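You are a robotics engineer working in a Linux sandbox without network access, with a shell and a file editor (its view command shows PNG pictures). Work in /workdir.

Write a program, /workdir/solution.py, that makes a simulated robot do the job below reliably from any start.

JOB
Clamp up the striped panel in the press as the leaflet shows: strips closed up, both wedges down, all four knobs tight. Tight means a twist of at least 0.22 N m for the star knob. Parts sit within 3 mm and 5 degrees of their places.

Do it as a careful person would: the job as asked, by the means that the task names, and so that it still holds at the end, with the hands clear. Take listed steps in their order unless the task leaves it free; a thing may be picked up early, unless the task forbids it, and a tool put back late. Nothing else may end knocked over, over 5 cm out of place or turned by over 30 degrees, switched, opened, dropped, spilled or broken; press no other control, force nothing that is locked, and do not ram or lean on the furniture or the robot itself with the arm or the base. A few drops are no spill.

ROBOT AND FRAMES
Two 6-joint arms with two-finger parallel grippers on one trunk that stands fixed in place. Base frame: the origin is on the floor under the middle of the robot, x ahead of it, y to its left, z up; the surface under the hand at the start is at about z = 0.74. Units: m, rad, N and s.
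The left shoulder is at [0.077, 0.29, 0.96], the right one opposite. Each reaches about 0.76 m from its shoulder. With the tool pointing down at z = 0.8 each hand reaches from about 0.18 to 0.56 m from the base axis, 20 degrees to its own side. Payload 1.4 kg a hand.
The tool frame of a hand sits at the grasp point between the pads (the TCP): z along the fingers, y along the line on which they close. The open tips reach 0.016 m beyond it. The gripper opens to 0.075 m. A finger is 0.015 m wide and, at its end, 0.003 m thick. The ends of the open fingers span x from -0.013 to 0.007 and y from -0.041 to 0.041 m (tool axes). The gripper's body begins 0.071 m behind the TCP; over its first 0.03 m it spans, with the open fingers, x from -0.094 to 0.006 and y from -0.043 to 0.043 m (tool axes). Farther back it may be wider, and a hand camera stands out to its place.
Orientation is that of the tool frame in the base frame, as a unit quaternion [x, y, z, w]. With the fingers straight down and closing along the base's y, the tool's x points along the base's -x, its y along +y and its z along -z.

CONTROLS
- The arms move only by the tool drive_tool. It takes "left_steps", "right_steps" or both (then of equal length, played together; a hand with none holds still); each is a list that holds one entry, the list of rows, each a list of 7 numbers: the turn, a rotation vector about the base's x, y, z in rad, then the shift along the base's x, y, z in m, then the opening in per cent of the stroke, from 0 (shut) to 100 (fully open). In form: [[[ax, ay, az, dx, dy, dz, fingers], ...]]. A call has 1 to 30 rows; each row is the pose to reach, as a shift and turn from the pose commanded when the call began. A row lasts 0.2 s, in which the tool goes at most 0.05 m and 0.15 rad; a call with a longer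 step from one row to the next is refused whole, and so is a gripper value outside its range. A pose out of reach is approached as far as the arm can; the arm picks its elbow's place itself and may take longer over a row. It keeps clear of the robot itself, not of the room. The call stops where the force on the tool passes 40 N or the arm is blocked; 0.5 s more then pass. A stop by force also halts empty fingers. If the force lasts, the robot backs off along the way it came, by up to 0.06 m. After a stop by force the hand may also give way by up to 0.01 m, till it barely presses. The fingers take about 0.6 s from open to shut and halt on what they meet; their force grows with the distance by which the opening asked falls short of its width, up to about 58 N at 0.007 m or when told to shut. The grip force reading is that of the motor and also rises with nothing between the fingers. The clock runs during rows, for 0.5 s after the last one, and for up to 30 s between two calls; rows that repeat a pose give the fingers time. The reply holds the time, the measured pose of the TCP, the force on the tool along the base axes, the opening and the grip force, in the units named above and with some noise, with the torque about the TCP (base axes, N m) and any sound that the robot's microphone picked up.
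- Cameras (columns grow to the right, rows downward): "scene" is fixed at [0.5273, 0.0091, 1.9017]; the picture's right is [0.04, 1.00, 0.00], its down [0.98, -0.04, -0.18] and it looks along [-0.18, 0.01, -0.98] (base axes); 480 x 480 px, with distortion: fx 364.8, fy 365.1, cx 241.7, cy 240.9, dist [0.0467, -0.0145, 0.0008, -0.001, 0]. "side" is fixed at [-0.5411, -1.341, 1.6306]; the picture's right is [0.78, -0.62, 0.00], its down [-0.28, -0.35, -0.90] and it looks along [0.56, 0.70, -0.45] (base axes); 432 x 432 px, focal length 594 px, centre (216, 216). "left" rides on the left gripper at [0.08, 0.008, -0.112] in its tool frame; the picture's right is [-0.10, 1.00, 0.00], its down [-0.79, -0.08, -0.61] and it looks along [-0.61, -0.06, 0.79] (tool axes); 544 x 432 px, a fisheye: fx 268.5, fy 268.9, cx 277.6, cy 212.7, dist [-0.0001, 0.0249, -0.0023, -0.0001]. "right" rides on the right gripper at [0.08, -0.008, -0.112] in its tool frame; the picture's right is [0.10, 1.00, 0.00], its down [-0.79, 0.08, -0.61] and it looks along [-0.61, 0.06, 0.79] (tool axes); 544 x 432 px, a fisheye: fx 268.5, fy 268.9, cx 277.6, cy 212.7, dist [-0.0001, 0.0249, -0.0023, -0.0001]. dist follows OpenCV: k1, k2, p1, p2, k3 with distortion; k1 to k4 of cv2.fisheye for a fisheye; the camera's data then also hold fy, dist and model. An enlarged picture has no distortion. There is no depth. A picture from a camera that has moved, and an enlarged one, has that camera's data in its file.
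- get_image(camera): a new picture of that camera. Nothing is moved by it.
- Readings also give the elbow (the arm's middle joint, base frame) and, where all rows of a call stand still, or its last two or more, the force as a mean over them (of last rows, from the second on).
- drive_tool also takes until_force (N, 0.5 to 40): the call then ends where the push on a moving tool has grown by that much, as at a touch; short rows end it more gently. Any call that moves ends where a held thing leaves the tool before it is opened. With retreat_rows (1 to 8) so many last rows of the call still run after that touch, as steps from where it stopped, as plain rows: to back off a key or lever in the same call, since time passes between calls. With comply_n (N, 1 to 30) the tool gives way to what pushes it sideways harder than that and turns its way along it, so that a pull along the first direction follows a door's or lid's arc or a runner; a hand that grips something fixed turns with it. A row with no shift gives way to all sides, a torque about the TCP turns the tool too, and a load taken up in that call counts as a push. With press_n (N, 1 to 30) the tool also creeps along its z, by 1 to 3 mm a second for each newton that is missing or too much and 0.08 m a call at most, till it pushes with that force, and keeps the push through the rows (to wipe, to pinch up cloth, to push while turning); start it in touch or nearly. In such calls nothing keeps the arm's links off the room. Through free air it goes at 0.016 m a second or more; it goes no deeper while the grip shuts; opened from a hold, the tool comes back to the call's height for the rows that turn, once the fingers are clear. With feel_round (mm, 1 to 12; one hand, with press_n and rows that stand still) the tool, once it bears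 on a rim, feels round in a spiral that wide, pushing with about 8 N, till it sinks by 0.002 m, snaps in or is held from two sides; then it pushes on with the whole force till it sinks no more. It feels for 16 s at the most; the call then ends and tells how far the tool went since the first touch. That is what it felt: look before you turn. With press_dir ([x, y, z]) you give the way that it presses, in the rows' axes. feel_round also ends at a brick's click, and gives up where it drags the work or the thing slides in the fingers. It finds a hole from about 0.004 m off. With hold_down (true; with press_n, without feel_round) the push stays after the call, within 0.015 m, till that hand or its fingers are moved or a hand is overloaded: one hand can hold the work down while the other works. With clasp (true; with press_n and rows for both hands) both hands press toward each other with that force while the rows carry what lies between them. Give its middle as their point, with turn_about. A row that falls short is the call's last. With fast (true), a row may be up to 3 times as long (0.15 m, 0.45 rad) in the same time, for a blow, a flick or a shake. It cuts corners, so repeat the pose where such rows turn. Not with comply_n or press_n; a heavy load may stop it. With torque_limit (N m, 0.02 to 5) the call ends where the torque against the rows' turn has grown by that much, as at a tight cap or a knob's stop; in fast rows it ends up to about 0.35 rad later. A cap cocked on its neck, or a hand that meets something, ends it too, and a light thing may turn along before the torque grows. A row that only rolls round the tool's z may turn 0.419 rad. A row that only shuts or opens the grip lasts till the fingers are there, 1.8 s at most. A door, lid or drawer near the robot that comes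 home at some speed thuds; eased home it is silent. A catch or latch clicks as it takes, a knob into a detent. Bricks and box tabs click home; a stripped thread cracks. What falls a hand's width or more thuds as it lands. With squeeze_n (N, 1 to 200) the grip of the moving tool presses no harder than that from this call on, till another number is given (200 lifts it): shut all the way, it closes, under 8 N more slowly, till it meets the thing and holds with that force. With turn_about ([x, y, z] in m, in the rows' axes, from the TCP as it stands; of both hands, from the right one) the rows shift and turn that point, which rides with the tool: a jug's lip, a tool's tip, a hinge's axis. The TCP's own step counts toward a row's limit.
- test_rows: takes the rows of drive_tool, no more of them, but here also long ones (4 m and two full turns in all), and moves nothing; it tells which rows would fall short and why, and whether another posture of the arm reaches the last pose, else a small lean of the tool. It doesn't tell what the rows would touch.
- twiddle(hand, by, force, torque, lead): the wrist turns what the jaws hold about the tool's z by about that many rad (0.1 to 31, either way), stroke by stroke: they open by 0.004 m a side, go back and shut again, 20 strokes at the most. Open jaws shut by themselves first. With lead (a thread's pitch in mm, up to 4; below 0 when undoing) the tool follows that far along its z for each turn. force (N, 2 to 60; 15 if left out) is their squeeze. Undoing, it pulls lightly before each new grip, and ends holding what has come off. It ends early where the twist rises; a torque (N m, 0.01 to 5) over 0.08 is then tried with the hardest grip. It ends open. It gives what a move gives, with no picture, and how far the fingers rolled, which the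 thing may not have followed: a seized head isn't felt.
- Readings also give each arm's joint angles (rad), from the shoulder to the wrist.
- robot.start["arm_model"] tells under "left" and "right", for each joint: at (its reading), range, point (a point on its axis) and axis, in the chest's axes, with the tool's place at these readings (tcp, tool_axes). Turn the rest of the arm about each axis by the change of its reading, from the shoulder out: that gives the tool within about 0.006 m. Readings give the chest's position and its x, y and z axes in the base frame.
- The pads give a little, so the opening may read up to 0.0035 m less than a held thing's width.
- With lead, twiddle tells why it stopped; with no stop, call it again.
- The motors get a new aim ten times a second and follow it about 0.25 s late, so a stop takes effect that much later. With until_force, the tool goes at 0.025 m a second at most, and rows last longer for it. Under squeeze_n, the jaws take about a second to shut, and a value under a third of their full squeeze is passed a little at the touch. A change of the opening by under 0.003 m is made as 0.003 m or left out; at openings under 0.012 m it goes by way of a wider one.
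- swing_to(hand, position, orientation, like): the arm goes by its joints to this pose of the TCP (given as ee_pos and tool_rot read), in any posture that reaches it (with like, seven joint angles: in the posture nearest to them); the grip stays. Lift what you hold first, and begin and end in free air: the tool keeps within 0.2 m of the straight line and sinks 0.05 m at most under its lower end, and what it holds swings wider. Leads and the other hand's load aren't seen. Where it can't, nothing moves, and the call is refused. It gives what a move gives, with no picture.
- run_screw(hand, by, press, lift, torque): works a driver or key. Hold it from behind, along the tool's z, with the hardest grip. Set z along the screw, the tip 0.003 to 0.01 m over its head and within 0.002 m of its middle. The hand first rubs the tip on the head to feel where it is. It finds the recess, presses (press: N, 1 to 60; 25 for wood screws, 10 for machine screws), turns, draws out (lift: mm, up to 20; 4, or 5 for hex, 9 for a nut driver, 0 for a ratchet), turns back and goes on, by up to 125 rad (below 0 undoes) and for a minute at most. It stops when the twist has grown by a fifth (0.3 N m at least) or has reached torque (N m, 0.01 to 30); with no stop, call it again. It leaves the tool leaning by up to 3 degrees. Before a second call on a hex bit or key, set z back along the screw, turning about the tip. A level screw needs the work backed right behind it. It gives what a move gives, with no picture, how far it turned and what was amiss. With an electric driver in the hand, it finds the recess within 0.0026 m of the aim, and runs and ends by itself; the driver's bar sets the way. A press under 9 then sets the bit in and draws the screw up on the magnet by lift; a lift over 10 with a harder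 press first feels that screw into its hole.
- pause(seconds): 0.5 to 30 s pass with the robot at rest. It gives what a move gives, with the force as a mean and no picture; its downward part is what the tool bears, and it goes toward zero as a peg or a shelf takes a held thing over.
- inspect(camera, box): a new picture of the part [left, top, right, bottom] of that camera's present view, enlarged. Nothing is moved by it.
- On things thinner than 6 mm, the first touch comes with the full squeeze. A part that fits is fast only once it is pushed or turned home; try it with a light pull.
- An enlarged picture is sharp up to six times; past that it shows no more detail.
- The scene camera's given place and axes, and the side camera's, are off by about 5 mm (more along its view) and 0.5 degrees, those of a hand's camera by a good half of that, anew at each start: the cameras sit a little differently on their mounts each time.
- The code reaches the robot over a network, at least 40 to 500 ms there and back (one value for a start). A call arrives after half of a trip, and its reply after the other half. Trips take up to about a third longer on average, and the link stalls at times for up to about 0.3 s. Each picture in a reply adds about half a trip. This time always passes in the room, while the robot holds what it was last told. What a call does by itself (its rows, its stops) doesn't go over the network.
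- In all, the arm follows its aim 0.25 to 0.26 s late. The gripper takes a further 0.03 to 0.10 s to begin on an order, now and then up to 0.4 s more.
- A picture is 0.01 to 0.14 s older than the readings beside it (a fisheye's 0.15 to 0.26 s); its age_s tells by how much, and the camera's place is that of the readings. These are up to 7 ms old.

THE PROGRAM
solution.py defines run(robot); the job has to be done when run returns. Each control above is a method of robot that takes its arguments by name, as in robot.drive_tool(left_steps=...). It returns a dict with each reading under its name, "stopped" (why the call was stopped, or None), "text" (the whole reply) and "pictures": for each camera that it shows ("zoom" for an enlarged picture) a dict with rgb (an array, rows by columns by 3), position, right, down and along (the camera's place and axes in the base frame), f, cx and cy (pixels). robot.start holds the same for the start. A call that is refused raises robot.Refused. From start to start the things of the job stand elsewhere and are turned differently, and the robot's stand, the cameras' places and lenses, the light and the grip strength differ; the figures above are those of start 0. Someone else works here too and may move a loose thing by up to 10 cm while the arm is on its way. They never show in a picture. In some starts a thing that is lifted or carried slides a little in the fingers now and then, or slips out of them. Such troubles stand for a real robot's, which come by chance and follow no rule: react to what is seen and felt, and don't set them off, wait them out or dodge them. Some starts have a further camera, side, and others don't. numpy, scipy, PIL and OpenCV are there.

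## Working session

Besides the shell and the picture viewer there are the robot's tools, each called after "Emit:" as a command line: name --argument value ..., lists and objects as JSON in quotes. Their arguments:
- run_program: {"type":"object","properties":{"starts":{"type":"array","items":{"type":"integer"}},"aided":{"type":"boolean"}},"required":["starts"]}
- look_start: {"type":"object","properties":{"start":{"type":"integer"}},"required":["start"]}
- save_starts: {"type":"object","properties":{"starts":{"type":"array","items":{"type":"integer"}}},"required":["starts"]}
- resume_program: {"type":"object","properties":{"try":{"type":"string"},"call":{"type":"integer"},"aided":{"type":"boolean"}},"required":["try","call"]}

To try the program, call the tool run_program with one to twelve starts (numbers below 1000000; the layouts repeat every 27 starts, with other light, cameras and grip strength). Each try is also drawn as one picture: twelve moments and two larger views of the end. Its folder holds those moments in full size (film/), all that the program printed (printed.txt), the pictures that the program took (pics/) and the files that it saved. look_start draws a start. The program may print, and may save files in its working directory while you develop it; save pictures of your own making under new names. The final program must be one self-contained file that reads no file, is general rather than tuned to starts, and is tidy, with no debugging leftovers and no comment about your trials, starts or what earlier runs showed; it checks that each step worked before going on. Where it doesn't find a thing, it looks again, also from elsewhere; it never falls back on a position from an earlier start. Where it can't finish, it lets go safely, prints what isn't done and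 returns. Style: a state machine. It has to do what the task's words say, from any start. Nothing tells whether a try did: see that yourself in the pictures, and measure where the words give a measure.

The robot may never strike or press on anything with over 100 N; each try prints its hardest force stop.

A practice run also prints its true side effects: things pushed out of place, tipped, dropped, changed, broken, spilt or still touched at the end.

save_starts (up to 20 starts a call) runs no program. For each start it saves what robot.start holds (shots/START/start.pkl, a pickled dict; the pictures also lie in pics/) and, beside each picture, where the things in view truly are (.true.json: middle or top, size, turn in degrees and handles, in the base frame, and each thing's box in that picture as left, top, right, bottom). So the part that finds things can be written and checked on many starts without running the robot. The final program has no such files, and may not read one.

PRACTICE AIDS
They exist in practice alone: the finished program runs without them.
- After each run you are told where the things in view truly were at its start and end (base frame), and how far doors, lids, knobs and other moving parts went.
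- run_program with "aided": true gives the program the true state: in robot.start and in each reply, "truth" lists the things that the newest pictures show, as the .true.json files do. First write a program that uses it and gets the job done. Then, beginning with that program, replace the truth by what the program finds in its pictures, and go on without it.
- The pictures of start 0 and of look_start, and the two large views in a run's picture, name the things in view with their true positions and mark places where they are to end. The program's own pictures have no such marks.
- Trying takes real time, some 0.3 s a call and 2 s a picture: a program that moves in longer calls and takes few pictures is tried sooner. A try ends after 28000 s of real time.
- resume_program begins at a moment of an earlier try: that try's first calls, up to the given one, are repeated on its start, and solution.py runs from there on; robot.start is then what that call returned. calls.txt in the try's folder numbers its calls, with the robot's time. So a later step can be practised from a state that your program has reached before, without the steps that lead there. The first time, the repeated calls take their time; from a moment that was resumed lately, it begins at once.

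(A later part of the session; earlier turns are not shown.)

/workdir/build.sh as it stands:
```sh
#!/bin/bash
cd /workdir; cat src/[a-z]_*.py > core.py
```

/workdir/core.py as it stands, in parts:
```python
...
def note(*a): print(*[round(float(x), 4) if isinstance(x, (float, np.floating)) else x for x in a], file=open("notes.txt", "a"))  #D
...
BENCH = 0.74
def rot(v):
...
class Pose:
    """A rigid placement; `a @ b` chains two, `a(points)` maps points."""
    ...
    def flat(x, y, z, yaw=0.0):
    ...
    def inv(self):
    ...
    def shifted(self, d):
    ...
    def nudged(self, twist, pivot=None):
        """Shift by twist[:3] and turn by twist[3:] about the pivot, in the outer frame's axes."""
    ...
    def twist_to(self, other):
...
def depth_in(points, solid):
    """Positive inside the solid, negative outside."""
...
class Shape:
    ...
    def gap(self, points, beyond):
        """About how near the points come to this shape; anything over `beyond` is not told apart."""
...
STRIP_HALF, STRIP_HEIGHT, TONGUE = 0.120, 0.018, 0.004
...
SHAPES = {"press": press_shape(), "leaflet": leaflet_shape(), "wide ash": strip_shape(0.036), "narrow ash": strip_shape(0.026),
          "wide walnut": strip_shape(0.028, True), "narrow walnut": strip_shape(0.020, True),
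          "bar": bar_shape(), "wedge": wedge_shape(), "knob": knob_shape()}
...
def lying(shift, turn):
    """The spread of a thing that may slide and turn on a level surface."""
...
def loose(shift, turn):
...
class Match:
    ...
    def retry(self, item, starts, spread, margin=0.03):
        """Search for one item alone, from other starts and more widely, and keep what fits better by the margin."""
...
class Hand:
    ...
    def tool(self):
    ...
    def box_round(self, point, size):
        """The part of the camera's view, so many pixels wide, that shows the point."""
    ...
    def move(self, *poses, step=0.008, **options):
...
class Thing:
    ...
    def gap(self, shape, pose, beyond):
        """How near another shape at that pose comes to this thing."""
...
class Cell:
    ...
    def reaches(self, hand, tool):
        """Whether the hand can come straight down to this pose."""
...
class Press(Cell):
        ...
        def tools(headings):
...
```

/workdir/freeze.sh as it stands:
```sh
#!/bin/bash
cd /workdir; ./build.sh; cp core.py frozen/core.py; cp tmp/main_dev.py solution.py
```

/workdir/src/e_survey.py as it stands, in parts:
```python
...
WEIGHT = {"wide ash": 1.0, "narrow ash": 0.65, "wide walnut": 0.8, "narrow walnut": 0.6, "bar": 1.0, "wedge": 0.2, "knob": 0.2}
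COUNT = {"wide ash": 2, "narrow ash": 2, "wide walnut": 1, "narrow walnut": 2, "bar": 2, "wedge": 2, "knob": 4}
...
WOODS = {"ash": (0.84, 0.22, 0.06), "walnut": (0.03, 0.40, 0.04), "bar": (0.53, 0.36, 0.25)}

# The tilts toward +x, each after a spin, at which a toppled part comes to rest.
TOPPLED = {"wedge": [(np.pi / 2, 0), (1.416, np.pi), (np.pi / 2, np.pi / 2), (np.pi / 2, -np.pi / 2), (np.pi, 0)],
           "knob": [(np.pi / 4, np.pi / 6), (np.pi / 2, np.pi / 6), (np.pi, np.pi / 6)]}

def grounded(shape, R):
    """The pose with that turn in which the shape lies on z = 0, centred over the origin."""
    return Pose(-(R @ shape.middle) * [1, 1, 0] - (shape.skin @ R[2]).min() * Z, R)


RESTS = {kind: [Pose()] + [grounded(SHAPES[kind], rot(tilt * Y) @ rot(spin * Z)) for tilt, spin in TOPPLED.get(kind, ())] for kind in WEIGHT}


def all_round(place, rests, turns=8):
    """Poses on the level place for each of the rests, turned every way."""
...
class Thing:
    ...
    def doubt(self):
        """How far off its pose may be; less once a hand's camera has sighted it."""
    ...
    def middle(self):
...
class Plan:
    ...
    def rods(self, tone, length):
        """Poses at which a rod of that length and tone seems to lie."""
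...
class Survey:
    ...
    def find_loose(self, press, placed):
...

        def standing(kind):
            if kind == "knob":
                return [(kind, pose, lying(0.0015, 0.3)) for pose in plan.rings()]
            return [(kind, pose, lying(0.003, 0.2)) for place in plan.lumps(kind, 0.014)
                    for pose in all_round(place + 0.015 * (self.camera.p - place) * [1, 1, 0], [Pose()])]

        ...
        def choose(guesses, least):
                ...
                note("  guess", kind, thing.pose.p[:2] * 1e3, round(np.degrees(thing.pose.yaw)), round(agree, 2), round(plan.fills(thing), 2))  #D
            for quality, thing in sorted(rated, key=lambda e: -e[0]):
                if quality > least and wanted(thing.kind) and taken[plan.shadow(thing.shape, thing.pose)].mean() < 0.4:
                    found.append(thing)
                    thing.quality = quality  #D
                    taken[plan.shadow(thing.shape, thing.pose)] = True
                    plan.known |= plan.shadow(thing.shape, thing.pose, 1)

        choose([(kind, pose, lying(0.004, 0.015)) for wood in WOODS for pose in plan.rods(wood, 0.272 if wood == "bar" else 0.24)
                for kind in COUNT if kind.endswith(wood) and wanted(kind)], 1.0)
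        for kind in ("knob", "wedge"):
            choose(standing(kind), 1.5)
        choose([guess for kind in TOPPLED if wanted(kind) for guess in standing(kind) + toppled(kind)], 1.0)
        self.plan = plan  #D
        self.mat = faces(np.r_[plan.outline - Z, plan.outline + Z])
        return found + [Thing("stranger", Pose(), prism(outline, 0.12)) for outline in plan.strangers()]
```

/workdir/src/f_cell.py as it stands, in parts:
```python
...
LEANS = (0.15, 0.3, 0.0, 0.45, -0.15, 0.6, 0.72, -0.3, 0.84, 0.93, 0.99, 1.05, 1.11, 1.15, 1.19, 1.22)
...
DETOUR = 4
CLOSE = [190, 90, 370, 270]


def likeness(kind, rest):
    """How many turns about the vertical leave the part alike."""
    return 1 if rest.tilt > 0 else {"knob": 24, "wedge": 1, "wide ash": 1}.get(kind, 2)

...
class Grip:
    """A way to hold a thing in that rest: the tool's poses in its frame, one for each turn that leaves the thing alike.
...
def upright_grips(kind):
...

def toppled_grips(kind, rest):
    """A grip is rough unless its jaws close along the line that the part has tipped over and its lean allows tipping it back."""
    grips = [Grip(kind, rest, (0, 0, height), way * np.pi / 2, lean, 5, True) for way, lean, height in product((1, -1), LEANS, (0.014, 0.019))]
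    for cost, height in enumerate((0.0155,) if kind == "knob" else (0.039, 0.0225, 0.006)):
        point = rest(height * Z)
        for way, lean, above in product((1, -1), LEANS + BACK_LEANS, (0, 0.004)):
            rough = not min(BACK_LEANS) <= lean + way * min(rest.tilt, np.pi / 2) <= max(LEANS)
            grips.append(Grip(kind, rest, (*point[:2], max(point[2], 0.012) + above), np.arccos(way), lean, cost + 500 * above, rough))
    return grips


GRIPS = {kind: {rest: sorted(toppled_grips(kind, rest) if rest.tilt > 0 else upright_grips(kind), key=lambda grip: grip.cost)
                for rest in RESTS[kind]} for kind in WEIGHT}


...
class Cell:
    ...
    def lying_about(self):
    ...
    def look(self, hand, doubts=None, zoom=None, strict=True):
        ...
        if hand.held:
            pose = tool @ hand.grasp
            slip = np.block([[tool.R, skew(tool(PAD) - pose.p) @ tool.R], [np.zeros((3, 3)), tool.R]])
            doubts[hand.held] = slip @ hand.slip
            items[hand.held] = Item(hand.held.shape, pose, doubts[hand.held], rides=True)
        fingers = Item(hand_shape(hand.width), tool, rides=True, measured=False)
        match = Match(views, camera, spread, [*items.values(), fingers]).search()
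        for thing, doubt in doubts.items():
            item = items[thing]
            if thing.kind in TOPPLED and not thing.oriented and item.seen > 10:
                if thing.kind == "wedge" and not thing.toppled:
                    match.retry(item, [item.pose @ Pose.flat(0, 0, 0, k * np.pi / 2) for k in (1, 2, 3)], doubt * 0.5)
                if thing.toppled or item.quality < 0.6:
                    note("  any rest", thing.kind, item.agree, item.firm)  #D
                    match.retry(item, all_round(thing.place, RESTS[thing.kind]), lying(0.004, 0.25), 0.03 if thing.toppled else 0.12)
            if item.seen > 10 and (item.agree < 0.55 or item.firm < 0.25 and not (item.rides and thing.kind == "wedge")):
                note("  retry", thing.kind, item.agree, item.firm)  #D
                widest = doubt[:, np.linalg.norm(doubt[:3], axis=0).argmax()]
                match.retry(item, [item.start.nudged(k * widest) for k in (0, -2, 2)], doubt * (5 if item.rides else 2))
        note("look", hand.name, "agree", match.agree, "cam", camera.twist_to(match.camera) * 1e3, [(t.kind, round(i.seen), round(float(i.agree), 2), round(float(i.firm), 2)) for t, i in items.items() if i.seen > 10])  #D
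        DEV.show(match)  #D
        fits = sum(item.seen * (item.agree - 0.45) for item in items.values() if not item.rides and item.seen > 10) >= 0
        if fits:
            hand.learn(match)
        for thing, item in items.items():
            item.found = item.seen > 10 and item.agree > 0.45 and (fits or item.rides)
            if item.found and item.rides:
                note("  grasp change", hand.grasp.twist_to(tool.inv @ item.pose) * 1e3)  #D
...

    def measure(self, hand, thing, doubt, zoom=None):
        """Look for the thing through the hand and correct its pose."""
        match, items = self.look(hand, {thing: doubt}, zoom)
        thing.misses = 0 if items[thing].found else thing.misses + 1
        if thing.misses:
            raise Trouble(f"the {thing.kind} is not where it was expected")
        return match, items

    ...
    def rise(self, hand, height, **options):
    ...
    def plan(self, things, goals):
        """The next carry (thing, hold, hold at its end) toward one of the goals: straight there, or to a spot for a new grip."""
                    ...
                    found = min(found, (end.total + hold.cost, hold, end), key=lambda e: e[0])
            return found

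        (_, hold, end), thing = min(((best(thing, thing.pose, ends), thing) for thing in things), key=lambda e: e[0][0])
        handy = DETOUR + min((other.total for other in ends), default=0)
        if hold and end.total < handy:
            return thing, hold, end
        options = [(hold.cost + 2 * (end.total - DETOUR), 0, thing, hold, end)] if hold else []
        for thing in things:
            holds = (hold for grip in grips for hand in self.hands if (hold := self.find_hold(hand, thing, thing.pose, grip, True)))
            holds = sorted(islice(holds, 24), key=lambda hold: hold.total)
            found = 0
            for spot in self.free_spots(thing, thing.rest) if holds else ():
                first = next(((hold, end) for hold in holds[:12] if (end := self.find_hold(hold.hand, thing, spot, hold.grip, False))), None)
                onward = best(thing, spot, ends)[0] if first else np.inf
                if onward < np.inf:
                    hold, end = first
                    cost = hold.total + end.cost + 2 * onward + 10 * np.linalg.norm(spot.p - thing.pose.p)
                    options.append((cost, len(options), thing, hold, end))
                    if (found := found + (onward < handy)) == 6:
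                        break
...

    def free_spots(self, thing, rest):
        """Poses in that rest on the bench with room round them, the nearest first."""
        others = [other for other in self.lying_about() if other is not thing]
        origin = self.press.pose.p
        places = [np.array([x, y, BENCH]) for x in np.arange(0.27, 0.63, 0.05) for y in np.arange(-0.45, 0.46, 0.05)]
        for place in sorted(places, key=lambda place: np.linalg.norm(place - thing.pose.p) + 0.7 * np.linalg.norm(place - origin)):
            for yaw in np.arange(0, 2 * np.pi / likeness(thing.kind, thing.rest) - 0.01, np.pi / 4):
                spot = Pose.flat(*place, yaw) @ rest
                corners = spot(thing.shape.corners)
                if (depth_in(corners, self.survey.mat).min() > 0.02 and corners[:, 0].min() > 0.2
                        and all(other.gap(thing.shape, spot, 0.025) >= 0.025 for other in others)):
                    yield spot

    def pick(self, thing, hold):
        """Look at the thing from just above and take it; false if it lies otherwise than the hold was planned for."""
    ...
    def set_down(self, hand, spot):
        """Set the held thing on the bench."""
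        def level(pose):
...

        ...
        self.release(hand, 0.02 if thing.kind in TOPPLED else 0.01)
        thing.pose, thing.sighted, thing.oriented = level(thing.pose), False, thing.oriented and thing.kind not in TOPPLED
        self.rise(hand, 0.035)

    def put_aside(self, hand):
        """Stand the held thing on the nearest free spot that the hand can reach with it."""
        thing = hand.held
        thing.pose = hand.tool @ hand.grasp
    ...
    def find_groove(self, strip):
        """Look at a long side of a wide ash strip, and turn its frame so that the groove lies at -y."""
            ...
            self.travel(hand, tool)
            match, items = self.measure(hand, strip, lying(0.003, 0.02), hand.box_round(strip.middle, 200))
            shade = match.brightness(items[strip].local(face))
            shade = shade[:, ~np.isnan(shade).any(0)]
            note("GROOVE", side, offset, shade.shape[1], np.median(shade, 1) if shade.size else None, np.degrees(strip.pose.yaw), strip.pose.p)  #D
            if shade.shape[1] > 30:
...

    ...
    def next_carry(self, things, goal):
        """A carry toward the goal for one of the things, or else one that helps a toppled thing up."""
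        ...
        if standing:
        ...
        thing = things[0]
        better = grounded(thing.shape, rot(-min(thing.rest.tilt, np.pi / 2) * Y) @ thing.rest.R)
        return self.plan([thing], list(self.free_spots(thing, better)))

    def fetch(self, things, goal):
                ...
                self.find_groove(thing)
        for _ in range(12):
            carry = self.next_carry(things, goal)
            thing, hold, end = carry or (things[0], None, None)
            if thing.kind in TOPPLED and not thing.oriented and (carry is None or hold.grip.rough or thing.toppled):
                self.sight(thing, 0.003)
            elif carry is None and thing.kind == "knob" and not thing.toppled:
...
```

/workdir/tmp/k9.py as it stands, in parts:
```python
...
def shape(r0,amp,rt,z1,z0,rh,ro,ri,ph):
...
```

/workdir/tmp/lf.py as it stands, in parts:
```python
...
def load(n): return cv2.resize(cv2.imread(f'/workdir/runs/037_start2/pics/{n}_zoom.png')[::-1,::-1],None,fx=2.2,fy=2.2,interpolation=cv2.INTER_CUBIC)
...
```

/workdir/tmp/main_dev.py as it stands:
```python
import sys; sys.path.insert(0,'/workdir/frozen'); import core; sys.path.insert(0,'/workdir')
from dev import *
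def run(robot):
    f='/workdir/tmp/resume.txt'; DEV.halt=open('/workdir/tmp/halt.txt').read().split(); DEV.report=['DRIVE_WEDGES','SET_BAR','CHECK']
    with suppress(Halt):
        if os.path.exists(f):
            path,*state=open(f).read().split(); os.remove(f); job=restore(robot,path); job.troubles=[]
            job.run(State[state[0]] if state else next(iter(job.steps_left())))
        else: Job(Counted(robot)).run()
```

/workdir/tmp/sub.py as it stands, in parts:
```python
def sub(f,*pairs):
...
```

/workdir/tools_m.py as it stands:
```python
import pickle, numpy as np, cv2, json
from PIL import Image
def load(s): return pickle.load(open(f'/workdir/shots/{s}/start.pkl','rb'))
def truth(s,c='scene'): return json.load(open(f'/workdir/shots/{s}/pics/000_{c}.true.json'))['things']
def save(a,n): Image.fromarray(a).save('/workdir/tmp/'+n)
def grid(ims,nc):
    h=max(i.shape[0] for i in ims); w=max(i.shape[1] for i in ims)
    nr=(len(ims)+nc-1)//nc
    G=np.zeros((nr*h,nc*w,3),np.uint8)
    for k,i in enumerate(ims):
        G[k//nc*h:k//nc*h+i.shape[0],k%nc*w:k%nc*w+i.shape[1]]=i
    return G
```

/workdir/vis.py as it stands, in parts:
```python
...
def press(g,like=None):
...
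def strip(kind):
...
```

```bash
cd /workdir; cp -r src tmp/src_v5; cd tmp; python - <<'E'
from sub import sub
sub('e_survey.py',
('''# The tilts toward +x, each after a spin, at which a toppled part comes to rest.''','''# The tilts toward +x, each after a spin, at which a small part comes to rest when it topples.'''),
('''RESTS = {kind: [Pose()] + [grounded(SHAPES[kind], rot(tilt * Y) @ rot(spin * Z)) for tilt, spin in TOPPLED.get(kind, ())] for kind in WEIGHT}
''','''def rests(kind):
    """The ways in which a part can lie: as it should, and then toppled or, if it is long, on its edge."""
    turns = [rot(tilt * Y) @ rot(spin * Z) for tilt, spin in TOPPLED[kind]] if kind in TOPPLED else [rot(np.pi / 2 * X)]
    return [Pose()] + [grounded(SHAPES[kind], R) for R in turns]


RESTS = {kind: rests(kind) for kind in WEIGHT}
'''),
('''        def standing(kind):
''','''        def rods(ways):
            return [(kind, pose @ rest, lying(0.004, 0.015)) for wood in WOODS if any(map(wanted, of_wood(wood)))
                    for pose in plan.rods(wood, 0.272 if wood == "bar" else 0.24)
                    for kind in filter(wanted, of_wood(wood)) for rest in RESTS[kind][:ways]]

        def standing(kind):
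'''),
('''        choose([(kind, pose, lying(0.004, 0.015)) for wood in WOODS for pose in plan.rods(wood, 0.272 if wood == "bar" else 0.24)
                for kind in COUNT if kind.endswith(wood) and wanted(kind)], 1.0)
''','''        choose(rods(1), 1.5)
        choose(rods(2), 0.9)
'''),
('''def grounded(shape, R):''','''def of_wood(wood):
    return [kind for kind in COUNT if kind.endswith(wood)]


def grounded(shape, R):'''))
sub('f_cell.py',
('''def toppled_grips(kind, rest):
''','''def edge_grips(kind, rest):
    """A long part on its edge is held by its top, which leaves room to lean it over."""
    point = 2 * SHAPES[kind].high[1] - 0.003
    return [Grip(kind, rest, (-way * short, 0, point), np.arccos(way), lean, cost)
            for way in (1, -1) for short, cost in ((0.03, 0), (0.05, 1.5), (0.07, 4), (0, 1)) for lean in LEANS[:8]]


def toppled_grips(kind, rest):
'''),
('''GRIPS = {kind: {rest: sorted(toppled_grips(kind, rest) if rest.tilt > 0 else upright_grips(kind), key=lambda grip: grip.cost)
                for rest in RESTS[kind]} for kind in WEIGHT}
''','''def grips_for(kind, rest):
    grips = upright_grips(kind) if rest.tilt == 0 else toppled_grips(kind, rest) if kind in TOPPLED else edge_grips(kind, rest)
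    return sorted(grips, key=lambda grip: grip.cost)


GRIPS = {kind: {rest: grips_for(kind, rest) for rest in RESTS[kind]} for kind in WEIGHT}
'''),
('''            item = items[thing]
            if thing.kind in TOPPLED and not thing.oriented and item.seen > 10:
                if thing.kind == "wedge" and not thing.toppled:
                    match.retry(item, [item.pose @ Pose.flat(0, 0, 0, k * np.pi / 2) for k in (1, 2, 3)], doubt * 0.5)
                if thing.toppled or item.quality < 0.6:
                    note("  any rest", thing.kind, item.agree, item.firm)  #D
                    match.retry(item, all_round(thing.place, RESTS[thing.kind]), lying(0.004, 0.25), 0.03 if thing.toppled else 0.12)
            if item.seen > 10 and (item.agree < 0.55 or item.firm < 0.25 and not (item.rides and thing.kind == "wedge")):
                note("  retry", thing.kind, item.agree, item.firm)  #D
                widest = doubt[:, np.linalg.norm(doubt[:3], axis=0).argmax()]
                match.retry(item, [item.start.nudged(k * widest) for k in (0, -2, 2)], doubt * (5 if item.rides else 2))
''','''            if items[thing].seen > 10:
                self.reconsider(match, thing, items[thing], doubt)
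'''),
('''    def measure(self, hand, thing, doubt, zoom=None):
''','''    def reconsider(self, match, thing, item, doubt):
        """Try other poses for a thing that fits poorly or may have fallen: farther off, in another rest, or aslant."""
        margin = 0.03 if thing.toppled else 0.12
        if thing.kind in TOPPLED and not thing.oriented:
            if thing.kind == "wedge" and not thing.toppled:
                match.retry(item, [item.pose @ Pose.flat(0, 0, 0, k * np.pi / 2) for k in (1, 2, 3)], doubt * 0.5)
            if thing.toppled or item.quality < 0.6:
                note("  any rest", thing.kind, item.agree, item.firm)  #D
                match.retry(item, all_round(thing.place, RESTS[thing.kind]), lying(0.004, 0.25), margin)
        if item.agree < 0.55 or item.firm < 0.25 and not (item.rides and thing.kind == "wedge"):
            note("  retry", thing.kind, item.agree, item.firm)  #D
            widest = doubt[:, np.linalg.norm(doubt[:3], axis=0).argmax()]
            match.retry(item, [item.start.nudged(k * widest) for k in (0, -2, 2)], doubt * (5 if item.rides else 2))
        if thing.kind not in TOPPLED and not item.rides and np.abs(self.press.pose.inv(thing.middle)[:2]).max() > 0.1:
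            level = Pose.flat(*thing.middle[:2], BENCH, thing.pose.yaw)
            if thing.toppled or item.quality < 0.6:
                note("  on edge?", thing.kind, item.agree, item.firm)  #D
                match.retry(item, [level @ rest for rest in RESTS[thing.kind]], lying(0.005, 0.02), margin)
                note("   ->", item.agree, item.firm, item.pose.tilt)  #D
            if item.quality < 0.55:
                spread = np.kron(np.eye(2), level.R) @ loose(0.004, [0.15, 0.03, 0.02])
                match.retry(item, [level @ grounded(thing.shape, rot(turn)).shifted(up * Z) for turn, up in ASLANT], spread, 0.15)
                note("   aslant ->", item.agree, item.firm, level.twist_to(item.pose) * 1e3)  #D

    def measure(self, hand, thing, doubt, zoom=None):
'''),
('''CLOSE = [190, 90, 370, 270]
''','''CLOSE = [190, 90, 370, 270]
# How a long part may lie on top of another thing: its turn, and the height of its lowest point.
ASLANT = [(0 * X, STRIP_HEIGHT)] + [(way * turn, 0) for turn in (0.45 * X, 0.07 * Y, 0.15 * Y, 0.25 * Y) for way in (1, -1)]
# A long part that is rolled this far off its edge falls flat.
TIPPING = 0.87
'''),
('''        thing.pose, thing.sighted, thing.oriented = level(thing.pose), False, thing.oriented and thing.kind not in TOPPLED
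        self.rise(hand, 0.035)
''','''        thing.pose, thing.sighted, thing.oriented = level(thing.pose), False, thing.oriented and thing.kind not in TOPPLED
        if thing.kind not in TOPPLED and (spot @ thing.rest.inv).tilt > 0.5:
            hand.move(hand.tool.shifted(0.022 * spot.R[:, 1]), step=0.005, learn=0)
            thing.pose, thing.oriented = Pose.flat(*thing.middle[:2], BENCH, thing.pose.yaw), False
        self.rise(hand, 0.035)
'''),
('''        """Set the held thing on the bench."""''','''        """Set the held thing on the bench; from under one that leans there, the lower finger is drawn out sideways."""'''),
('''            match, items = self.measure(hand, strip, lying(0.003, 0.02), hand.box_round(strip.middle, 200))
''','''            match, items = self.measure(hand, strip, lying(0.003, 0.02), hand.box_round(strip.middle, 200))
            if strip.toppled:
                return
'''),
('''        better = grounded(thing.shape, rot(-min(thing.rest.tilt, np.pi / 2) * Y) @ thing.rest.R)
        return self.plan([thing], list(self.free_spots(thing, better)))
''','''        turns = [-min(thing.rest.tilt, np.pi / 2) * Y] if thing.kind in TOPPLED else [TIPPING * X, -TIPPING * X]
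        spots = [spot for turn in turns for spot in self.free_spots(thing, grounded(thing.shape, rot(turn) @ thing.rest.R))]
        return self.plan([thing], sorted(spots, key=lambda spot: self.remoteness(thing, spot.p)))
'''),
('''        others = [other for other in self.lying_about() if other is not thing]
        origin = self.press.pose.p
''','''        others = [other for other in self.lying_about() if other is not thing]
'''),
('''key=lambda place: np.linalg.norm(place - thing.pose.p) + 0.7 * np.linalg.norm(place - origin)):''','''key=lambda place: self.remoteness(thing, place)):'''),
('''    def free_spots(self, thing, rest):''','''    def remoteness(self, thing, place):
        return np.linalg.norm(place - thing.pose.p) + 0.7 * np.linalg.norm(place - self.press.pose.p)

    def free_spots(self, thing, rest):'''),
('''        for thing in things:
            if thing.kind == "wide ash" and not thing.oriented:
                self.find_groove(thing)
        for _ in range(12):
''','''        for _ in range(12):
            for thing in things:
                if thing.kind == "wide ash" and not thing.oriented and not thing.toppled:
                    self.find_groove(thing)
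'''))
E
cd ..; ./freeze.sh; cat > tmp/p3.py <<'E'
import sys,pickle,time; sys.path.insert(0,'/workdir')
from dev import *
R=np.random.default_rng(0)
for ck in sys.argv[1:]:
  job,n,_=pickle.load(open(ck,'rb'))
  for t in job.things: t.shape=SHAPES.get(t.kind,t.shape); t.misses=0
  for t in [t for t in job.things if t.weight and t.kind not in TOPPLED and t not in job.placed]:
    p0=t.pose; t.pose=p0@RESTS[t.kind][1]; t0=time.time()
    c=job.next_carry([t],None)
    print(t.kind,p0.p[:2],round(np.degrees(p0.yaw)),'FAIL' if c is None else (c[1].hand.name,c[1].grip.lean,round(c[1].total,1),round(c[2].cost,1),c[2].pose.p[:2],round(np.degrees(c[2].pose.yaw)),round(c[2].pose.tilt,2)),round(time.time()-t0),flush=True)
    t.pose=p0
E
cd tmp; time python p3.py ../runs/052_start266/ck_34.pkl
```

```text
narrow ash [ 0.39 -0.16] 2 ('right', 0.15, 0.0, 0, array([ 0.63, -0.45]), -90, 2.44) 1
narrow walnut [0.36 0.21] 8 ('right', 0.72, 4.9, 0, array([ 0.62, -0.45]), -45, 2.44) 2
wide ash [0.34 0.47] 2 FAIL 1
wide walnut [ 0.36 -0.22] 0 ('right', 0.15, 0.0, 0, array([ 0.63, -0.45]), -90, 2.44) 1
bar [ 0.38 -0.35] 9 ('right', 0.15, 0.0, 0, array([ 0.37, -0.34]), 0, 0.7) 1
bar [ 0.34 -0.27] 1 ('right', 0.15, 0.0, 0, array([ 0.63, -0.45]), -90, 2.44) 1
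narrow ash [0.38 0.27] 3 FAIL 1
narrow walnut [0.47 0.42] 21 ('left', 0.72, 3.0, 0, array([0.62, 0.41]), 0, 0.7) 1
wide ash [0.35 0.34] 1 FAIL 1
real	0m11.619s
user	0m11.636s
sys	0m0.080s
```

```bash
cd /workdir/tmp; cat > p4.py <<'E'
import sys,pickle,time; sys.path.insert(0,'/workdir')
from dev import *
job,n,_=pickle.load(open(sys.argv[1],'rb'))
for t in job.things: t.shape=SHAPES.get(t.kind,t.shape); t.misses=0
print(job.press.pose.p,[(t.kind,t.pose.p[:2]) for t in job.things])
t=[t for t in job.things if t.kind=='narrow ash'][1]; t.pose=t.pose@RESTS[t.kind][1]; print(t.pose.p)
for way in(1,-1):
  sp=list(job.free_spots(t,grounded(t.shape,rot(way*TIPPING*X)@t.rest.R)))
  print([(np.round(s.p[:2],2).tolist(),round(np.degrees(s.yaw))) for s in sp if s.p[1]>0])
# reach only
h=job.hands[0]; job.things=[job.press,t]
for lean in (0.15,0.45,0.72):
 for way in (1,-1):
  print('lean',lean,'way',way)
  for x in np.arange(.3,.66,.05):
    row=''
    for y in np.arange(-.1,.55,.05):
      ok=''
      g=[g for g in GRIPS[t.kind][t.rest] if g.lean==lean][0]
      n=sum(job.reaches(h,Pose.flat(x,y,BENCH,yaw)@grounded(t.shape,rot(way*TIPPING*X)@t.rest.R)@g.tools[0]) for yaw in np.arange(16)*np.pi/8)
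      row+='%2d '%n
    print('%.2f'%x,row)
E
python p4.py ../runs/052_start266/ck_34.pkl
```

```text
[0.41 0.03 0.74] [('press', array([0.41, 0.03])), ('leaflet', array([0.58, 0.11])), ('narrow ash', array([ 0.39, -0.16])), ('narrow walnut', array([0.36, 0.21])), ('wide ash', array([0.34, 0.47])), ('wide walnut', array([ 0.36, -0.22])), ('bar', array([ 0.38, -0.35])), ('bar', array([ 0.34, -0.27])), ('narrow ash', array([0.38, 0.27])), ('narrow walnut', array([0.47, 0.42])), ('wide ash', array([0.35, 0.34])), ('knob', array([ 0.25, -0.48])), ('knob', array([ 0.58, -0.28])), ('knob', array([ 0.62, -0.21])), ('knob', array([ 0.47, -0.5 ])), ('wedge', array([ 0.66, -0.28])), ('wedge', array([ 0.4 , -0.46])), ('stranger', array([0., 0.])), ('stranger', array([0., 0.])), ('stranger', array([0., 0.]))]
[0.38 0.28 0.75]
[]
[]
lean 0.15 way 1
0.30  1  1  1  0  0  1  3  5  6  5  5  4  3 
0.35  2  2  2  1  1  1  2  3  3  3  4  4  5 
0.40  5  6  5  6  6  6  4  5  4  5  6  6  6 
0.45  5  5  5  6  6  6  6  6  6  6  6  5  6 
0.50  5  4  5  5  6  5  6  6  5  6  6  6  5 
0.55  4  4  5  5  6  5  5  6  5  5  5  5  6 
0.60  3  4  4  5  5  5  5  5  5  5  5  5  5 
0.65  3  3  4  4  4  4  4  5  5  4  4  4  4 
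lean 0.15 way -1
0.30  3  3  3  3  3  4  5  7  6  5  3  2  3 
0.35  3  3  4  4  4  4  4  3  3  2  2  3  5 
0.40  5  5  5  6  6  6  5  5  4  5  6  6  6 
0.45  4  4  6  6  6  5  6  6  6  6  6  5  6 
0.50  5  5  5  5  5  6  6  6  5  6  6  5  6 
0.55  4  4  4  5  5  5  5  5  5  6  5  5  4 
0.60  4  4  4  4  5  5  5  5  4  5  5  4  4 
0.65  3  3  3  3  4  4  4  4  4  5  4  4  4 
lean 0.45 way 1
0.30  2  2  1  0  0  0  1  2  2  3  3  3  3 
0.35  3  2  2  2  0  1  1  2  2  3  3  3  3 
0.40  4  5  4  6  5  5  5  4  5  4  5  7  6 
0.45  5  6  6  6  6  6  7  6  6  7  6  6  6 
0.50  5  5  6  5  6  6  6  6  6  6  6  6  6 
0.55  5  5  6  5  5  6  6  5  6  6  6  5  5 
0.60  4  5  5  5  5  5  6  5  5  6  6  5  5 
0.65  4  4  4  4  5  5  5  5  5  5  5  5  4 
lean 0.45 way -1
0.30  3  3  3  3  3  3  3  3  2  2  3  2  2 
0.35  3  3  3  3  3  3  3  3  2  2  2  2  3 
0.40  6  6  6  6  6  6  4  4  4  4  5  6  6 
0.45  5  5  5  5  6  6  6  6  6  6  7  6  6 
0.50  5  5  5  6  6  6  6  6  6  6  6  6  6 
0.55  4  4  5  5  5  5  5  6  6  5  6  6  5 
0.60  4  5  5  5  5  5  6  5  5  5  6  5  5 
0.65  4  4  4  4  4  4  5  5  5  5  5  5  5 
lean 0.72 way 1
0.30  1  1  1  0  0  0  0  0  2  3  3  3  3 
0.35  2  2  2  1  1  0  1  1  3  3  3  3  5 
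0.40  3  3  3  2  3  3  3  5  3  4  4  4  4 
0.45  6  6  6  6  6  5  5  5  5  4  4  5  6 
0.50  6  6  5  6  6  6  6  6  7  6  6  6  5 
0.55  5  5  5  6  6  5  6  6  6  6  6  6  6 
0.60  5  5  5  5  6  5  5  6  6  5  5  5  6 
0.65  4  4  5  5  5  5  5  5  6  6  5  5  5 
lean 0.72 way -1
0.30  2  2  2  2  3  3  2  1  2  1  2  2  2 
0.35  3  3  3  3  3  3  3  3  1  2  1  2  3 
0.40  4  4  4  5  3  4  4  3  3  5  3  4  4 
0.45  6  6  6  6  6  5  4  5  5  4  5  5  6 
0.50  5  5  6  6  5  6  6  6  6  6  6  6  6 
0.55  5  5  5  5  6  6  6  6  6  6  6  5  6 
0.60  4  5  5  6  6  5  5  5  6  6  5  5  6 
0.65  4  4  5  5  5  5  5  5  6  5  5  5  5 
```

```bash
cd /workdir/tmp; python - <<'E'
from sub import sub
s=open('../src/f_cell.py').read()
a=s.index('    def remoteness'); b=s.index('    def pick(')
new='''    def free_spots(self, thing, rest):
        """Poses in that rest on the bench: the roomy ones, nearest first, and then tight ones where the thing is now."""
        others = [other for other in self.lying_about() if other is not thing]
        places = sorted((np.array([x, y, BENCH]) for x in np.arange(0.27, 0.63, 0.05) for y in np.arange(-0.45, 0.46, 0.05)),
                        key=lambda place: np.linalg.norm(place - thing.pose.p) + 0.7 * np.linalg.norm(place - self.press.pose.p))
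        yaws = np.arange(0, 2 * np.pi / likeness(thing.kind, rest) - 0.01, np.pi / 4)
        here = Pose.flat(*thing.middle[:2], BENCH, (thing.pose @ thing.rest.inv).yaw)
        shifts = sorted(product(np.arange(-3, 4) * 0.05, np.arange(-4, 5) * 0.012, [0]), key=np.linalg.norm)
        for level, room in [(Pose.flat(*place, yaw), 0.025) for place in places for yaw in yaws] + [(here @ Pose(d), 0.008) for d in shifts]:
            spot = level @ rest
            corners = spot(thing.shape.corners)
            if (depth_in(corners, self.survey.mat).min() > 0.02 and corners[:, 0].min() > 0.2
                    and all(other.gap(thing.shape, spot, room) >= room for other in others)):
                yield spot

'''
open('../src/f_cell.py','w').write(s[:a]+new+s[b:])
sub('f_cell.py',('''        spots = [spot for turn in turns for spot in self.free_spots(thing, grounded(thing.shape, rot(turn) @ thing.rest.R))]
        return self.plan([thing], sorted(spots, key=lambda spot: self.remoteness(thing, spot.p)))
''','''        return self.plan([thing], [spot for turn in turns for spot in self.free_spots(thing, grounded(thing.shape, rot(turn) @ thing.rest.R))])
'''))
E
cd ..; ./freeze.sh; cd tmp; time python p3.py ../runs/052_start266/ck_34.pkl $(for s in 243 253 267 269 252 257; do n=$(grep -m1 "STATE LAY_STRIP" ../runs/052_start$s/notes.txt | cut -d' ' -f3); echo ../runs/052_start$s/ck_$n.pkl; done)
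```

```text
narrow ash [ 0.39 -0.16] 2 ('right', 0.15, 0.0, 0, array([ 0.63, -0.45]), -90, 2.44) 2
narrow walnut [0.36 0.21] 8 ('left', 0.15, 0.0, 0, array([0.35, 0.22]), 8, 0.7) 1
wide ash [0.34 0.47] 2 FAIL 1
wide walnut [ 0.36 -0.22] 0 ('right', 0.15, 0.0, 0, array([ 0.63, -0.45]), -90, 2.44) 1
bar [ 0.38 -0.35] 9 ('right', 0.45, 1.5, 0, array([ 0.37, -0.34]), 0, 2.44) 1
bar [ 0.34 -0.27] 1 ('right', 0.15, 0.0, 0, array([ 0.63, -0.45]), -90, 2.44) 1
narrow ash [0.38 0.27] 3 ('left', 0.15, 0.0, 0, array([0.38, 0.28]), 3, 2.44) 1
narrow walnut [0.47 0.42] 21 ('left', 0.15, 0.0, 0, array([0.47, 0.44]), 21, 2.44) 1
wide ash [0.35 0.34] 1 ('left', 0.15, 0.0, 0, array([0.35, 0.33]), 1, 2.44) 1
bar [ 0.43 -0.39] 0 ('right', 0.15, 0.0, 0.1, array([ 0.43, -0.39]), 0, 2.44) 1
bar [ 0.47 -0.34] 173 ('right', 0.15, 0.0, 0, array([ 0.47, -0.34]), 173, 2.44) 1
narrow walnut [0.42 0.16] 3 ('left', 0.15, 0.0, 0, array([0.42, 0.17]), 3, 0.7) 1
narrow ash [ 0.47 -0.21] -1 ('right', 0.15, 0.0, 0, array([ 0.47, -0.2 ]), -1, 2.44) 1
wide ash [0.43 0.44] 178 FAIL 1
wide walnut [ 0.39 -0.26] 3 ('right', 0.15, 0.0, 0, array([ 0.44, -0.25]), 3, 2.44) 1
wide ash [0.51 0.34] 10 ('left', 0.45, 1.5, 0, array([0.62, 0.36]), 0, 2.44) 1
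narrow ash [0.46 0.24] 170 ('left', 0.15, 0.0, 0, array([0.47, 0.24]), 180, 2.44) 1
narrow walnut [0.35 0.35] 17 FAIL 1
narrow walnut [0.39 0.27] 0 ('left', 0.15, 0.0, 0, array([0.62, 0.4 ]), 45, 0.7) 2
bar [ 0.36 -0.22] 178 ('right', 0.15, 0.0, 0, array([ 0.57, -0.41]), 180, 2.44) 1
narrow walnut [0.42 0.45] 178 ('left', 0.15, 0.0, 0, array([0.62, 0.4 ]), -135, 2.44) 1
wide walnut [ 0.41 -0.16] 3 ('right', 0.15, 0.0, 0, array([ 0.63, -0.4 ]), -90, 2.44) 1
bar [ 0.34 -0.28] 176 ('right', 0.15, 0.0, 0, array([ 0.57, -0.41]), 180, 2.44) 1
narrow ash [ 0.45 -0.09] -1 ('right', 0.15, 0.0, 0, array([ 0.63, -0.4 ]), -90, 2.44) 1
narrow ash [0.37 0.32] 2 ('left', 0.15, 0.0, 0, array([0.36, 0.34]), 2, 2.44) 1
wide ash [0.52 0.51] 3 ('left', 0.15, 0.0, 0, array([0.52, 0.51]), 3, 2.44) 1
wide ash [0.33 0.4 ] 1 ('left', 0.15, 0.0, 0, array([0.38, 0.41]), 1, 2.44) 1
bar [ 0.49 -0.33] 0 ('right', 0.15, 0.0, 0, array([ 0.49, -0.31]), 0, 2.44) 1
bar [ 0.48 -0.39] 0 ('right', 0.3, 0.5, 0, array([ 0.48, -0.38]), 0, 2.44) 1
wide walnut [ 0.47 -0.26] -1 ('right', 0.15, 0.0, 0, array([ 0.47, -0.26]), -1, 2.44) 1
wide ash [0.47 0.43] 0 FAIL 1
wide ash [0.47 0.3 ] 1 ('left', 0.15, 0.0, 0, array([0.47, 0.3 ]), 1, 2.44) 1
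narrow walnut [ 0.32 -0.06] 84 FAIL 1
narrow ash [ 0.49 -0.2 ] 0 ('right', 0.15, 0.0, 0, array([ 0.49, -0.2 ]), 0, 2.44) 1
narrow ash [0.48 0.24] 0 ('left', 0.3, 0.5, 0, array([0.48, 0.25]), 0, 2.44) 1
narrow walnut [0.63 0.44] 55 FAIL 1
narrow walnut [0.34 0.22] 89 ('left', -0.3, 3.5, 0, array([0.36, 0.07]), 89, 0.7) 1
bar [ 0.49 -0.3 ] 176 ('right', 0.15, 0.0, 0, array([ 0.49, -0.31]), 176, 2.44) 1
wide walnut [ 0.48 -0.24] 177 ('right', 0.3, 0.5, 0, array([ 0.48, -0.24]), 177, 2.44) 1
bar [ 0.49 -0.36] 0 ('right', 0.15, 0.0, 0.0, array([ 0.49, -0.35]), 0, 2.44) 1
wide ash [0.52 0.34] -1 ('left', 0.15, 0.0, 0, array([0.52, 0.34]), -1, 2.44) 1
wide ash [0.51 0.48] 0 ('left', 0.15, 0.0, 0, array([0.51, 0.46]), 0, 2.44) 1
narrow ash [ 0.48 -0.16] 0 ('right', 0.15, 0.0, 0, array([ 0.48, -0.16]), 0, 2.44) 1
narrow walnut [0.43 0.4 ] 4 ('left', 0.15, 0.0, 0, array([0.48, 0.41]), 4, 2.44) 1
narrow ash [0.51 0.23] 7 ('left', 0.45, 1.5, 0, array([0.5 , 0.28]), 7, 2.44) 1
bar [ 0.43 -0.39] 3 ('right', 0.15, 0.0, 0, array([ 0.43, -0.38]), 3, 2.44) 1
bar [ 0.46 -0.47] 7 ('right', 0.15, 0.0, 0, array([ 0.46, -0.46]), 7, 0.7) 1
wide walnut [ 0.44 -0.33] 0 ('right', 0.15, 0.0, 0, array([ 0.44, -0.32]), 0, 2.44) 1
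narrow ash [ 0.51 -0.28] 3 ('right', 0.15, 0.0, 0, array([ 0.51, -0.27]), 3, 2.44) 2
wide ash [0.45 0.39] 1 FAIL 1
narrow walnut [0.46 0.14] 175 ('left', 0.15, 0.0, 0, array([0.63, 0.25]), -90, 2.44) 2
wide ash [0.38 0.25] 177 ('left', 0.15, 0.0, 0, array([0.43, 0.24]), 177, 2.44) 1
narrow ash [0.43 0.19] 0 ('left', 0.3, 0.5, 0, array([0.43, 0.2 ]), 0, 2.44) 1
narrow walnut [0.37 0.34] 9 ('left', 0.15, 0.0, 0, array([0.42, 0.33]), 9, 2.44) 1
wide walnut [ 0.52 -0.17] -1 ('right', 0.15, 0.0, 0, array([ 0.52, -0.17]), -1, 2.44) 1
wide ash [0.48 0.51] 174 ('left', 0.15, 0.0, 0, array([0.53, 0.48]), 174, 0.7) 1
narrow walnut [0.5  0.27] 9 ('left', 0.15, 0.0, 0, array([0.5 , 0.27]), 9, 0.7) 1
bar [ 0.53 -0.3 ] 0 ('right', 0.3, 0.5, 0, array([ 0.53, -0.29]), 0, 2.44) 1
bar [ 0.51 -0.25] 2 ('right', 0.45, 1.5, 0, array([ 0.56, -0.23]), 2, 2.44) 1
narrow ash [ 0.48 -0.11] 177 ('right', 0.15, 0.0, 0.6, array([ 0.57, -0.46]), 180, 2.44) 1
wide ash [0.47 0.4 ] 5 ('left', 0.15, 0.0, 0, array([0.52, 0.42]), 5, 2.44) 1
narrow ash [0.53 0.34] 178 ('left', 0.3, 0.5, 0.4, array([0.53, 0.33]), 178, 2.44) 1
narrow walnut [0.53 0.56] 165 FAIL 1
real	1m8.000s
user	1m8.113s
sys	0m0.070s
```

```bash
cd /workdir; echo "052_start266/ck_194.pkl SURVEY" > tmp/resume.txt; echo SET_WEDGE > tmp/halt.txt; ./freeze.sh; ls -d runs/052_start266*
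```

```text
runs/052_start266
```

Emit:
resume_program --try "052_start266" --call 194 --aided true

```text
start 266: the program ran to its end; ended at 490 s after 133 calls; force stops 0; side effects: none; picture: runs/053_start266/film.png
truly, at the start (base frame, m): wide ash strip middle [0.352, 0.34, 0.749], turned 1.0 degrees; narrow walnut strip middle [0.476, 0.423, 0.749], turned -159.0 degrees; narrow ash strip middle [0.391, -0.153, 0.749], turned 2.0 degrees; wide walnut strip middle [0.363, -0.22, 0.749], turned -1.0 degrees; narrow ash strip middle [0.383, 0.278, 0.749], turned 3.0 degrees; narrow walnut strip middle [0.358, 0.215, 0.749], turned -173.0 degrees; wide ash strip middle [0.342, 0.476, 0.749], turned -179.0 degrees; press wedge middle [0.662, -0.272, 0.763], turned 173.0 degrees; oak clamping bar middle [0.343, -0.269, 0.75], turned -89.0 degrees; press wedge middle [0.404, -0.454, 0.763], turned 38.0 degrees; oak clamping bar middle [0.382, -0.345, 0.75], turned -82.0 degrees; star knob middle [0.47, -0.492, 0.751], turned 62.0 degrees; star knob middle [0.253, -0.475, 0.751], turned 160.0 degrees; star knob middle [0.616, -0.206, 0.751], turned -75.0 degrees; star knob middle [0.576, -0.272, 0.751], turned 107.0 degrees; model divider middle [0.295, -0.573, 0.8], turned -90.0 degrees
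truly, at the end (base frame, m): wide ash strip middle [0.503, 0.029, 0.781], turned -90.0 degrees; narrow walnut strip middle [0.375, 0.03, 0.781], turned 90.0 degrees; narrow ash strip middle [0.398, 0.03, 0.781], turned 90.0 degrees; wide walnut strip middle [0.425, 0.03, 0.781], turned 90.0 degrees; narrow ash strip middle [0.452, 0.029, 0.781], turned -90.0 degrees; narrow walnut strip middle [0.475, 0.03, 0.781], turned 90.0 degrees; wide ash strip middle [0.347, 0.029, 0.781], turned 90.0 degrees; press wedge middle [0.662, -0.272, 0.763], turned 173.0 degrees; oak clamping bar middle [0.343, -0.269, 0.75], turned -89.0 degrees; press wedge middle [0.404, -0.454, 0.763], turned 38.0 degrees; oak clamping bar middle [0.382, -0.345, 0.75], turned -82.0 degrees; star knob middle [0.47, -0.492, 0.751], turned 62.0 degrees; star knob middle [0.253, -0.475, 0.751], turned 160.0 degrees; star knob middle [0.616, -0.206, 0.751], turned -75.0 degrees; star knob middle [0.576, -0.272, 0.751], turned 107.0 degrees; model divider middle [0.295, -0.573, 0.8], turned -90.0 degrees
```

```bash
cd /workdir; grep -v "guess\|^move\|  pic\|still" runs/053_start266/notes.txt | cut -c1-200 | head -50
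```

```text
STATE SURVEY 194 295.5
SURVEY [('press', 0), ('leaflet', 0), ('bar', 1.9), ('wide ash', 1.9), ('bar', 1.9), ('narrow walnut', 1.8), ('narrow ash', 1.7), ('knob', 1.8), ('knob', 1.7), ('knob', 1.7), ('knob', 1.5), ('wedge', 
MISSING [] TOPPLED
STATE LAY_STRIP 205 302.9
FETCH narrow ash right lean 0.15  cost 0 0 [ 0.38 -0.14  0.75] 1.6 (array([ 0.37, -0.19,  0.76]), 2.4)
  on edge? narrow ash 1.0 1.0
   -> 1.0 1.0 1.5708
look right agree 0.9077 cam [-0.11  0.27 -0.4  -1.   -0.18  0.62] [('press', 710, 0.89, 0.0), ('wide ash', 45, 0.97, 0.96), ('narrow walnut', 58, 1.0, 1.0), ('narrow ash', 72, 1.0, 1.0), ('wide walnut
pick narrow ash seen off [ 0.78  0.38  0.    0.    0.   -1.  ] 1.0
gripped narrow ash 0.0174 0.018 off [-0.03 -0.61  0.16]
look right agree 0.9104 cam [ 0.09  0.02  0.03  0.15 -0.2  -0.08] [('press', 600, 0.87, 0.0), ('wide ash', 41, 0.98, 0.98), ('narrow walnut', 61, 0.99, 0.98), ('narrow ash', 84, 0.99, 0.96), ('wide wa
  grasp change [-0.19 -0.   -1.07 -3.18 -6.68 -4.91]
look right agree 0.8679 cam [ 0.82  0.6   0.87  0.8  -1.26  0.35] [('press', 759, 0.84, 0.0), ('narrow walnut', 89, 0.93, 0.96), ('narrow ash', 89, 0.95, 0.92), ('wide walnut', 191, 0.75, 0.61), ('bar
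  grasp change [-0.04  0.15  0.05  1.5  -5.57  0.8 ]
FETCH narrow ash right lean 0.15  cost 0 0 [ 0.37 -0.2   0.74] 0.0 direct
look right agree 0.9433 cam [ 0.17  0.18  0.24 -0.24 -0.8  -0.32] [('press', 473, 0.92, 0.0), ('wide ash', 76, 0.99, 0.99), ('narrow walnut', 83, 1.0, 1.0), ('narrow ash', 90, 1.0, 1.0), ('wide walnut
pick narrow ash seen off [-0.43 -9.01  0.    0.    0.   10.65] 0.85
gripped narrow ash 0.0254 0.026 off [0.15 0.56 0.72]
look right agree 0.9355 cam [ 0.16 -0.36 -0.59 -0.8   0.46 -0.41] [('press', 457, 0.92, 0.0), ('wide ash', 79, 0.98, 0.98), ('narrow walnut', 87, 0.98, 0.98), ('narrow ash', 94, 1.0, 1.0), ('wide waln
  grasp change [-0.04 -0.11 -0.76 -1.49 -3.63  0.47]
look right agree 0.9279 cam [ 0.27  0.23  0.13 -0.95  0.8   0.73] [('press', 486, 0.92, 0.0), ('wide ash', 128, 0.98, 0.49), ('narrow walnut', 122, 0.98, 0.88), ('narrow ash', 98, 0.99, 0.98), ('wide 
  grasp change [-0.05 -0.18 -0.08 -1.49 -1.07  0.71]
look right agree 0.9144 cam [ 0.12 -0.05 -0.18 -0.96  0.47 -0.63] [('press', 573, 0.91, 0.0), ('wide ash', 148, 1.0, 1.0), ('narrow walnut', 118, 0.97, 0.75), ('narrow ash', 107, 0.95, 0.75), ('wide w
SITS narrow ash [0.0, -1.3, -0.0, -0.0, -0.0, -5.8]
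STATE CLOSE_STRIP 238 363.8
look right agree 0.9171 cam [ 0.11 -0.38  0.4   1.16 -1.08 -0.52] [('press', 797, 0.87, 0.0), ('wide ash', 57, 0.99, 0.86), ('narrow walnut', 63, 0.97, 0.77), ('narrow ash', 81, 1.0, 1.0), ('wide waln
SITS narrow ash [-0.6, 0.3, 0.2, -16.3, 0.5, -8.1]
look right agree 0.909 cam [-0.61 -0.   -0.73 -1.13  1.01 -0.5 ] [('press', 748, 0.87, 0.0), ('wide ash', 46, 1.0, 1.0), ('narrow walnut', 45, 0.98, 0.81), ('narrow ash', 57, 0.88, 0.46), ('wide walnu
strip 4 short 6.5641 slack [7.24 6.9 ] [6.61 6.58 6.8  6.88]
look right agree 0.927 cam [-0.11 -0.14 -0.4  -0.19  0.92  0.35] [('press', 809, 0.89, 0.0), ('wide ash', 58, 0.97, 0.8), ('narrow walnut', 68, 0.96, 0.73), ('narrow ash', 88, 1.0, 1.0), ('wide walnut
strip 4 short 7.0718 slack [7.34 6.93] [7.02 6.84 6.98 7.  ]
STATE LAY_STRIP 250 378.7
FETCH narrow walnut left lean 0.15  cost 0 0 [0.47 0.42 0.74] 0.0 direct
look left agree 0.8484 cam [ 0.04  0.06 -0.18 -1.37 -0.58  0.31] [('press', 58, 0.6, 0.0), ('wide ash', 121, 0.93, 0.86), ('narrow walnut', 255, 0.87, 0.72)]
pick narrow walnut seen off [ 0.18  0.27  0.    0.    0.   -2.57] 0.8
gripped narrow walnut 0.0271 0.028 off [ 1.14 -0.5   2.32]
look left agree 0.8123 cam [-0.09  0.08 -0.43 -0.58  0.01  0.02] [('press', 35, 0.71, 0.0), ('wide ash', 118, 0.84, 0.72), ('narrow walnut', 216, 0.81, 0.69)]
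  grasp change [ 0.06 -0.1   1.25 -4.86 -4.43 -2.63]
look left agree 0.8753 cam [-0.4  -0.23 -0.44  0.12  1.37  0.29] [('press', 398, 0.81, 0.0), ('wide ash', 120, 0.98, 0.48), ('narrow walnut', 136, 0.96, 0.72), ('narrow ash', 131, 0.98, 0.89), ('wide 
  grasp change [ 0.39  0.14 -0.06 -2.38  6.57 -0.44]
look left agree 0.8885 cam [ 0.23  0.   -0.41 -0.5  -0.02 -0.56] [('press', 521, 0.86, 0.0), ('wide ash', 137, 0.96, 0.49), ('narrow walnut', 143, 0.96, 0.77), ('narrow ash', 128, 0.95, 0.69), ('wide 
SITS narrow walnut [-0.5, 2.9, -0.0, 0.0, -0.0, 6.9]
STATE CLOSE_STRIP 270 414.3
look left agree 0.8737 cam [ 0.25 -0.05  0.28 -0.36  0.01 -0.8 ] [('press', 726, 0.86, 0.0), ('wide ash', 51, 1.0, 1.0), ('narrow walnut', 57, 0.96, 0.76), ('narrow ash', 72, 0.94, 0.65), ('wide walnu
SITS narrow walnut [-0.4, -0.5, -0.0, 27.8, 1.9, 6.2]
look left agree 0.8456 cam [-0.59  0.01 -0.99 -0.22  2.66 -0.92] [('press', 703, 0.86, 0.0), ('wide ash', 49, 1.0, 1.0), ('narrow walnut', 44, 1.0, 1.0), ('narrow ash', 50, 0.98, 0.88), ('wide walnut'
strip 5 short 7.386 slack [6.9  6.48] [7.06 6.73 6.98 6.43 6.52]
look left agree 0.8495 cam [ 0.24  0.16  0.39  0.24 -0.4  -0.07] [('press', 707, 0.86, 0.0), ('wide ash', 49, 0.98, 0.99), ('narrow walnut', 44, 1.0, 1.0), ('narrow ash', 50, 0.94, 0.78), ('wide walnu
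strip 5 short 4.3175 slack [5.4  5.25] [5.01 4.59 4.77 4.72 4.99]
look left agree 0.8694 cam [-0.07  0.05 -0.17  1.65  0.59 -0.92] [('press', 794, 0.87, 0.0), ('wide ash', 57, 1.0, 1.0), ('narrow walnut', 66, 0.98, 0.83), ('narrow ash', 83, 0.98, 0.93), ('wide walnu
```

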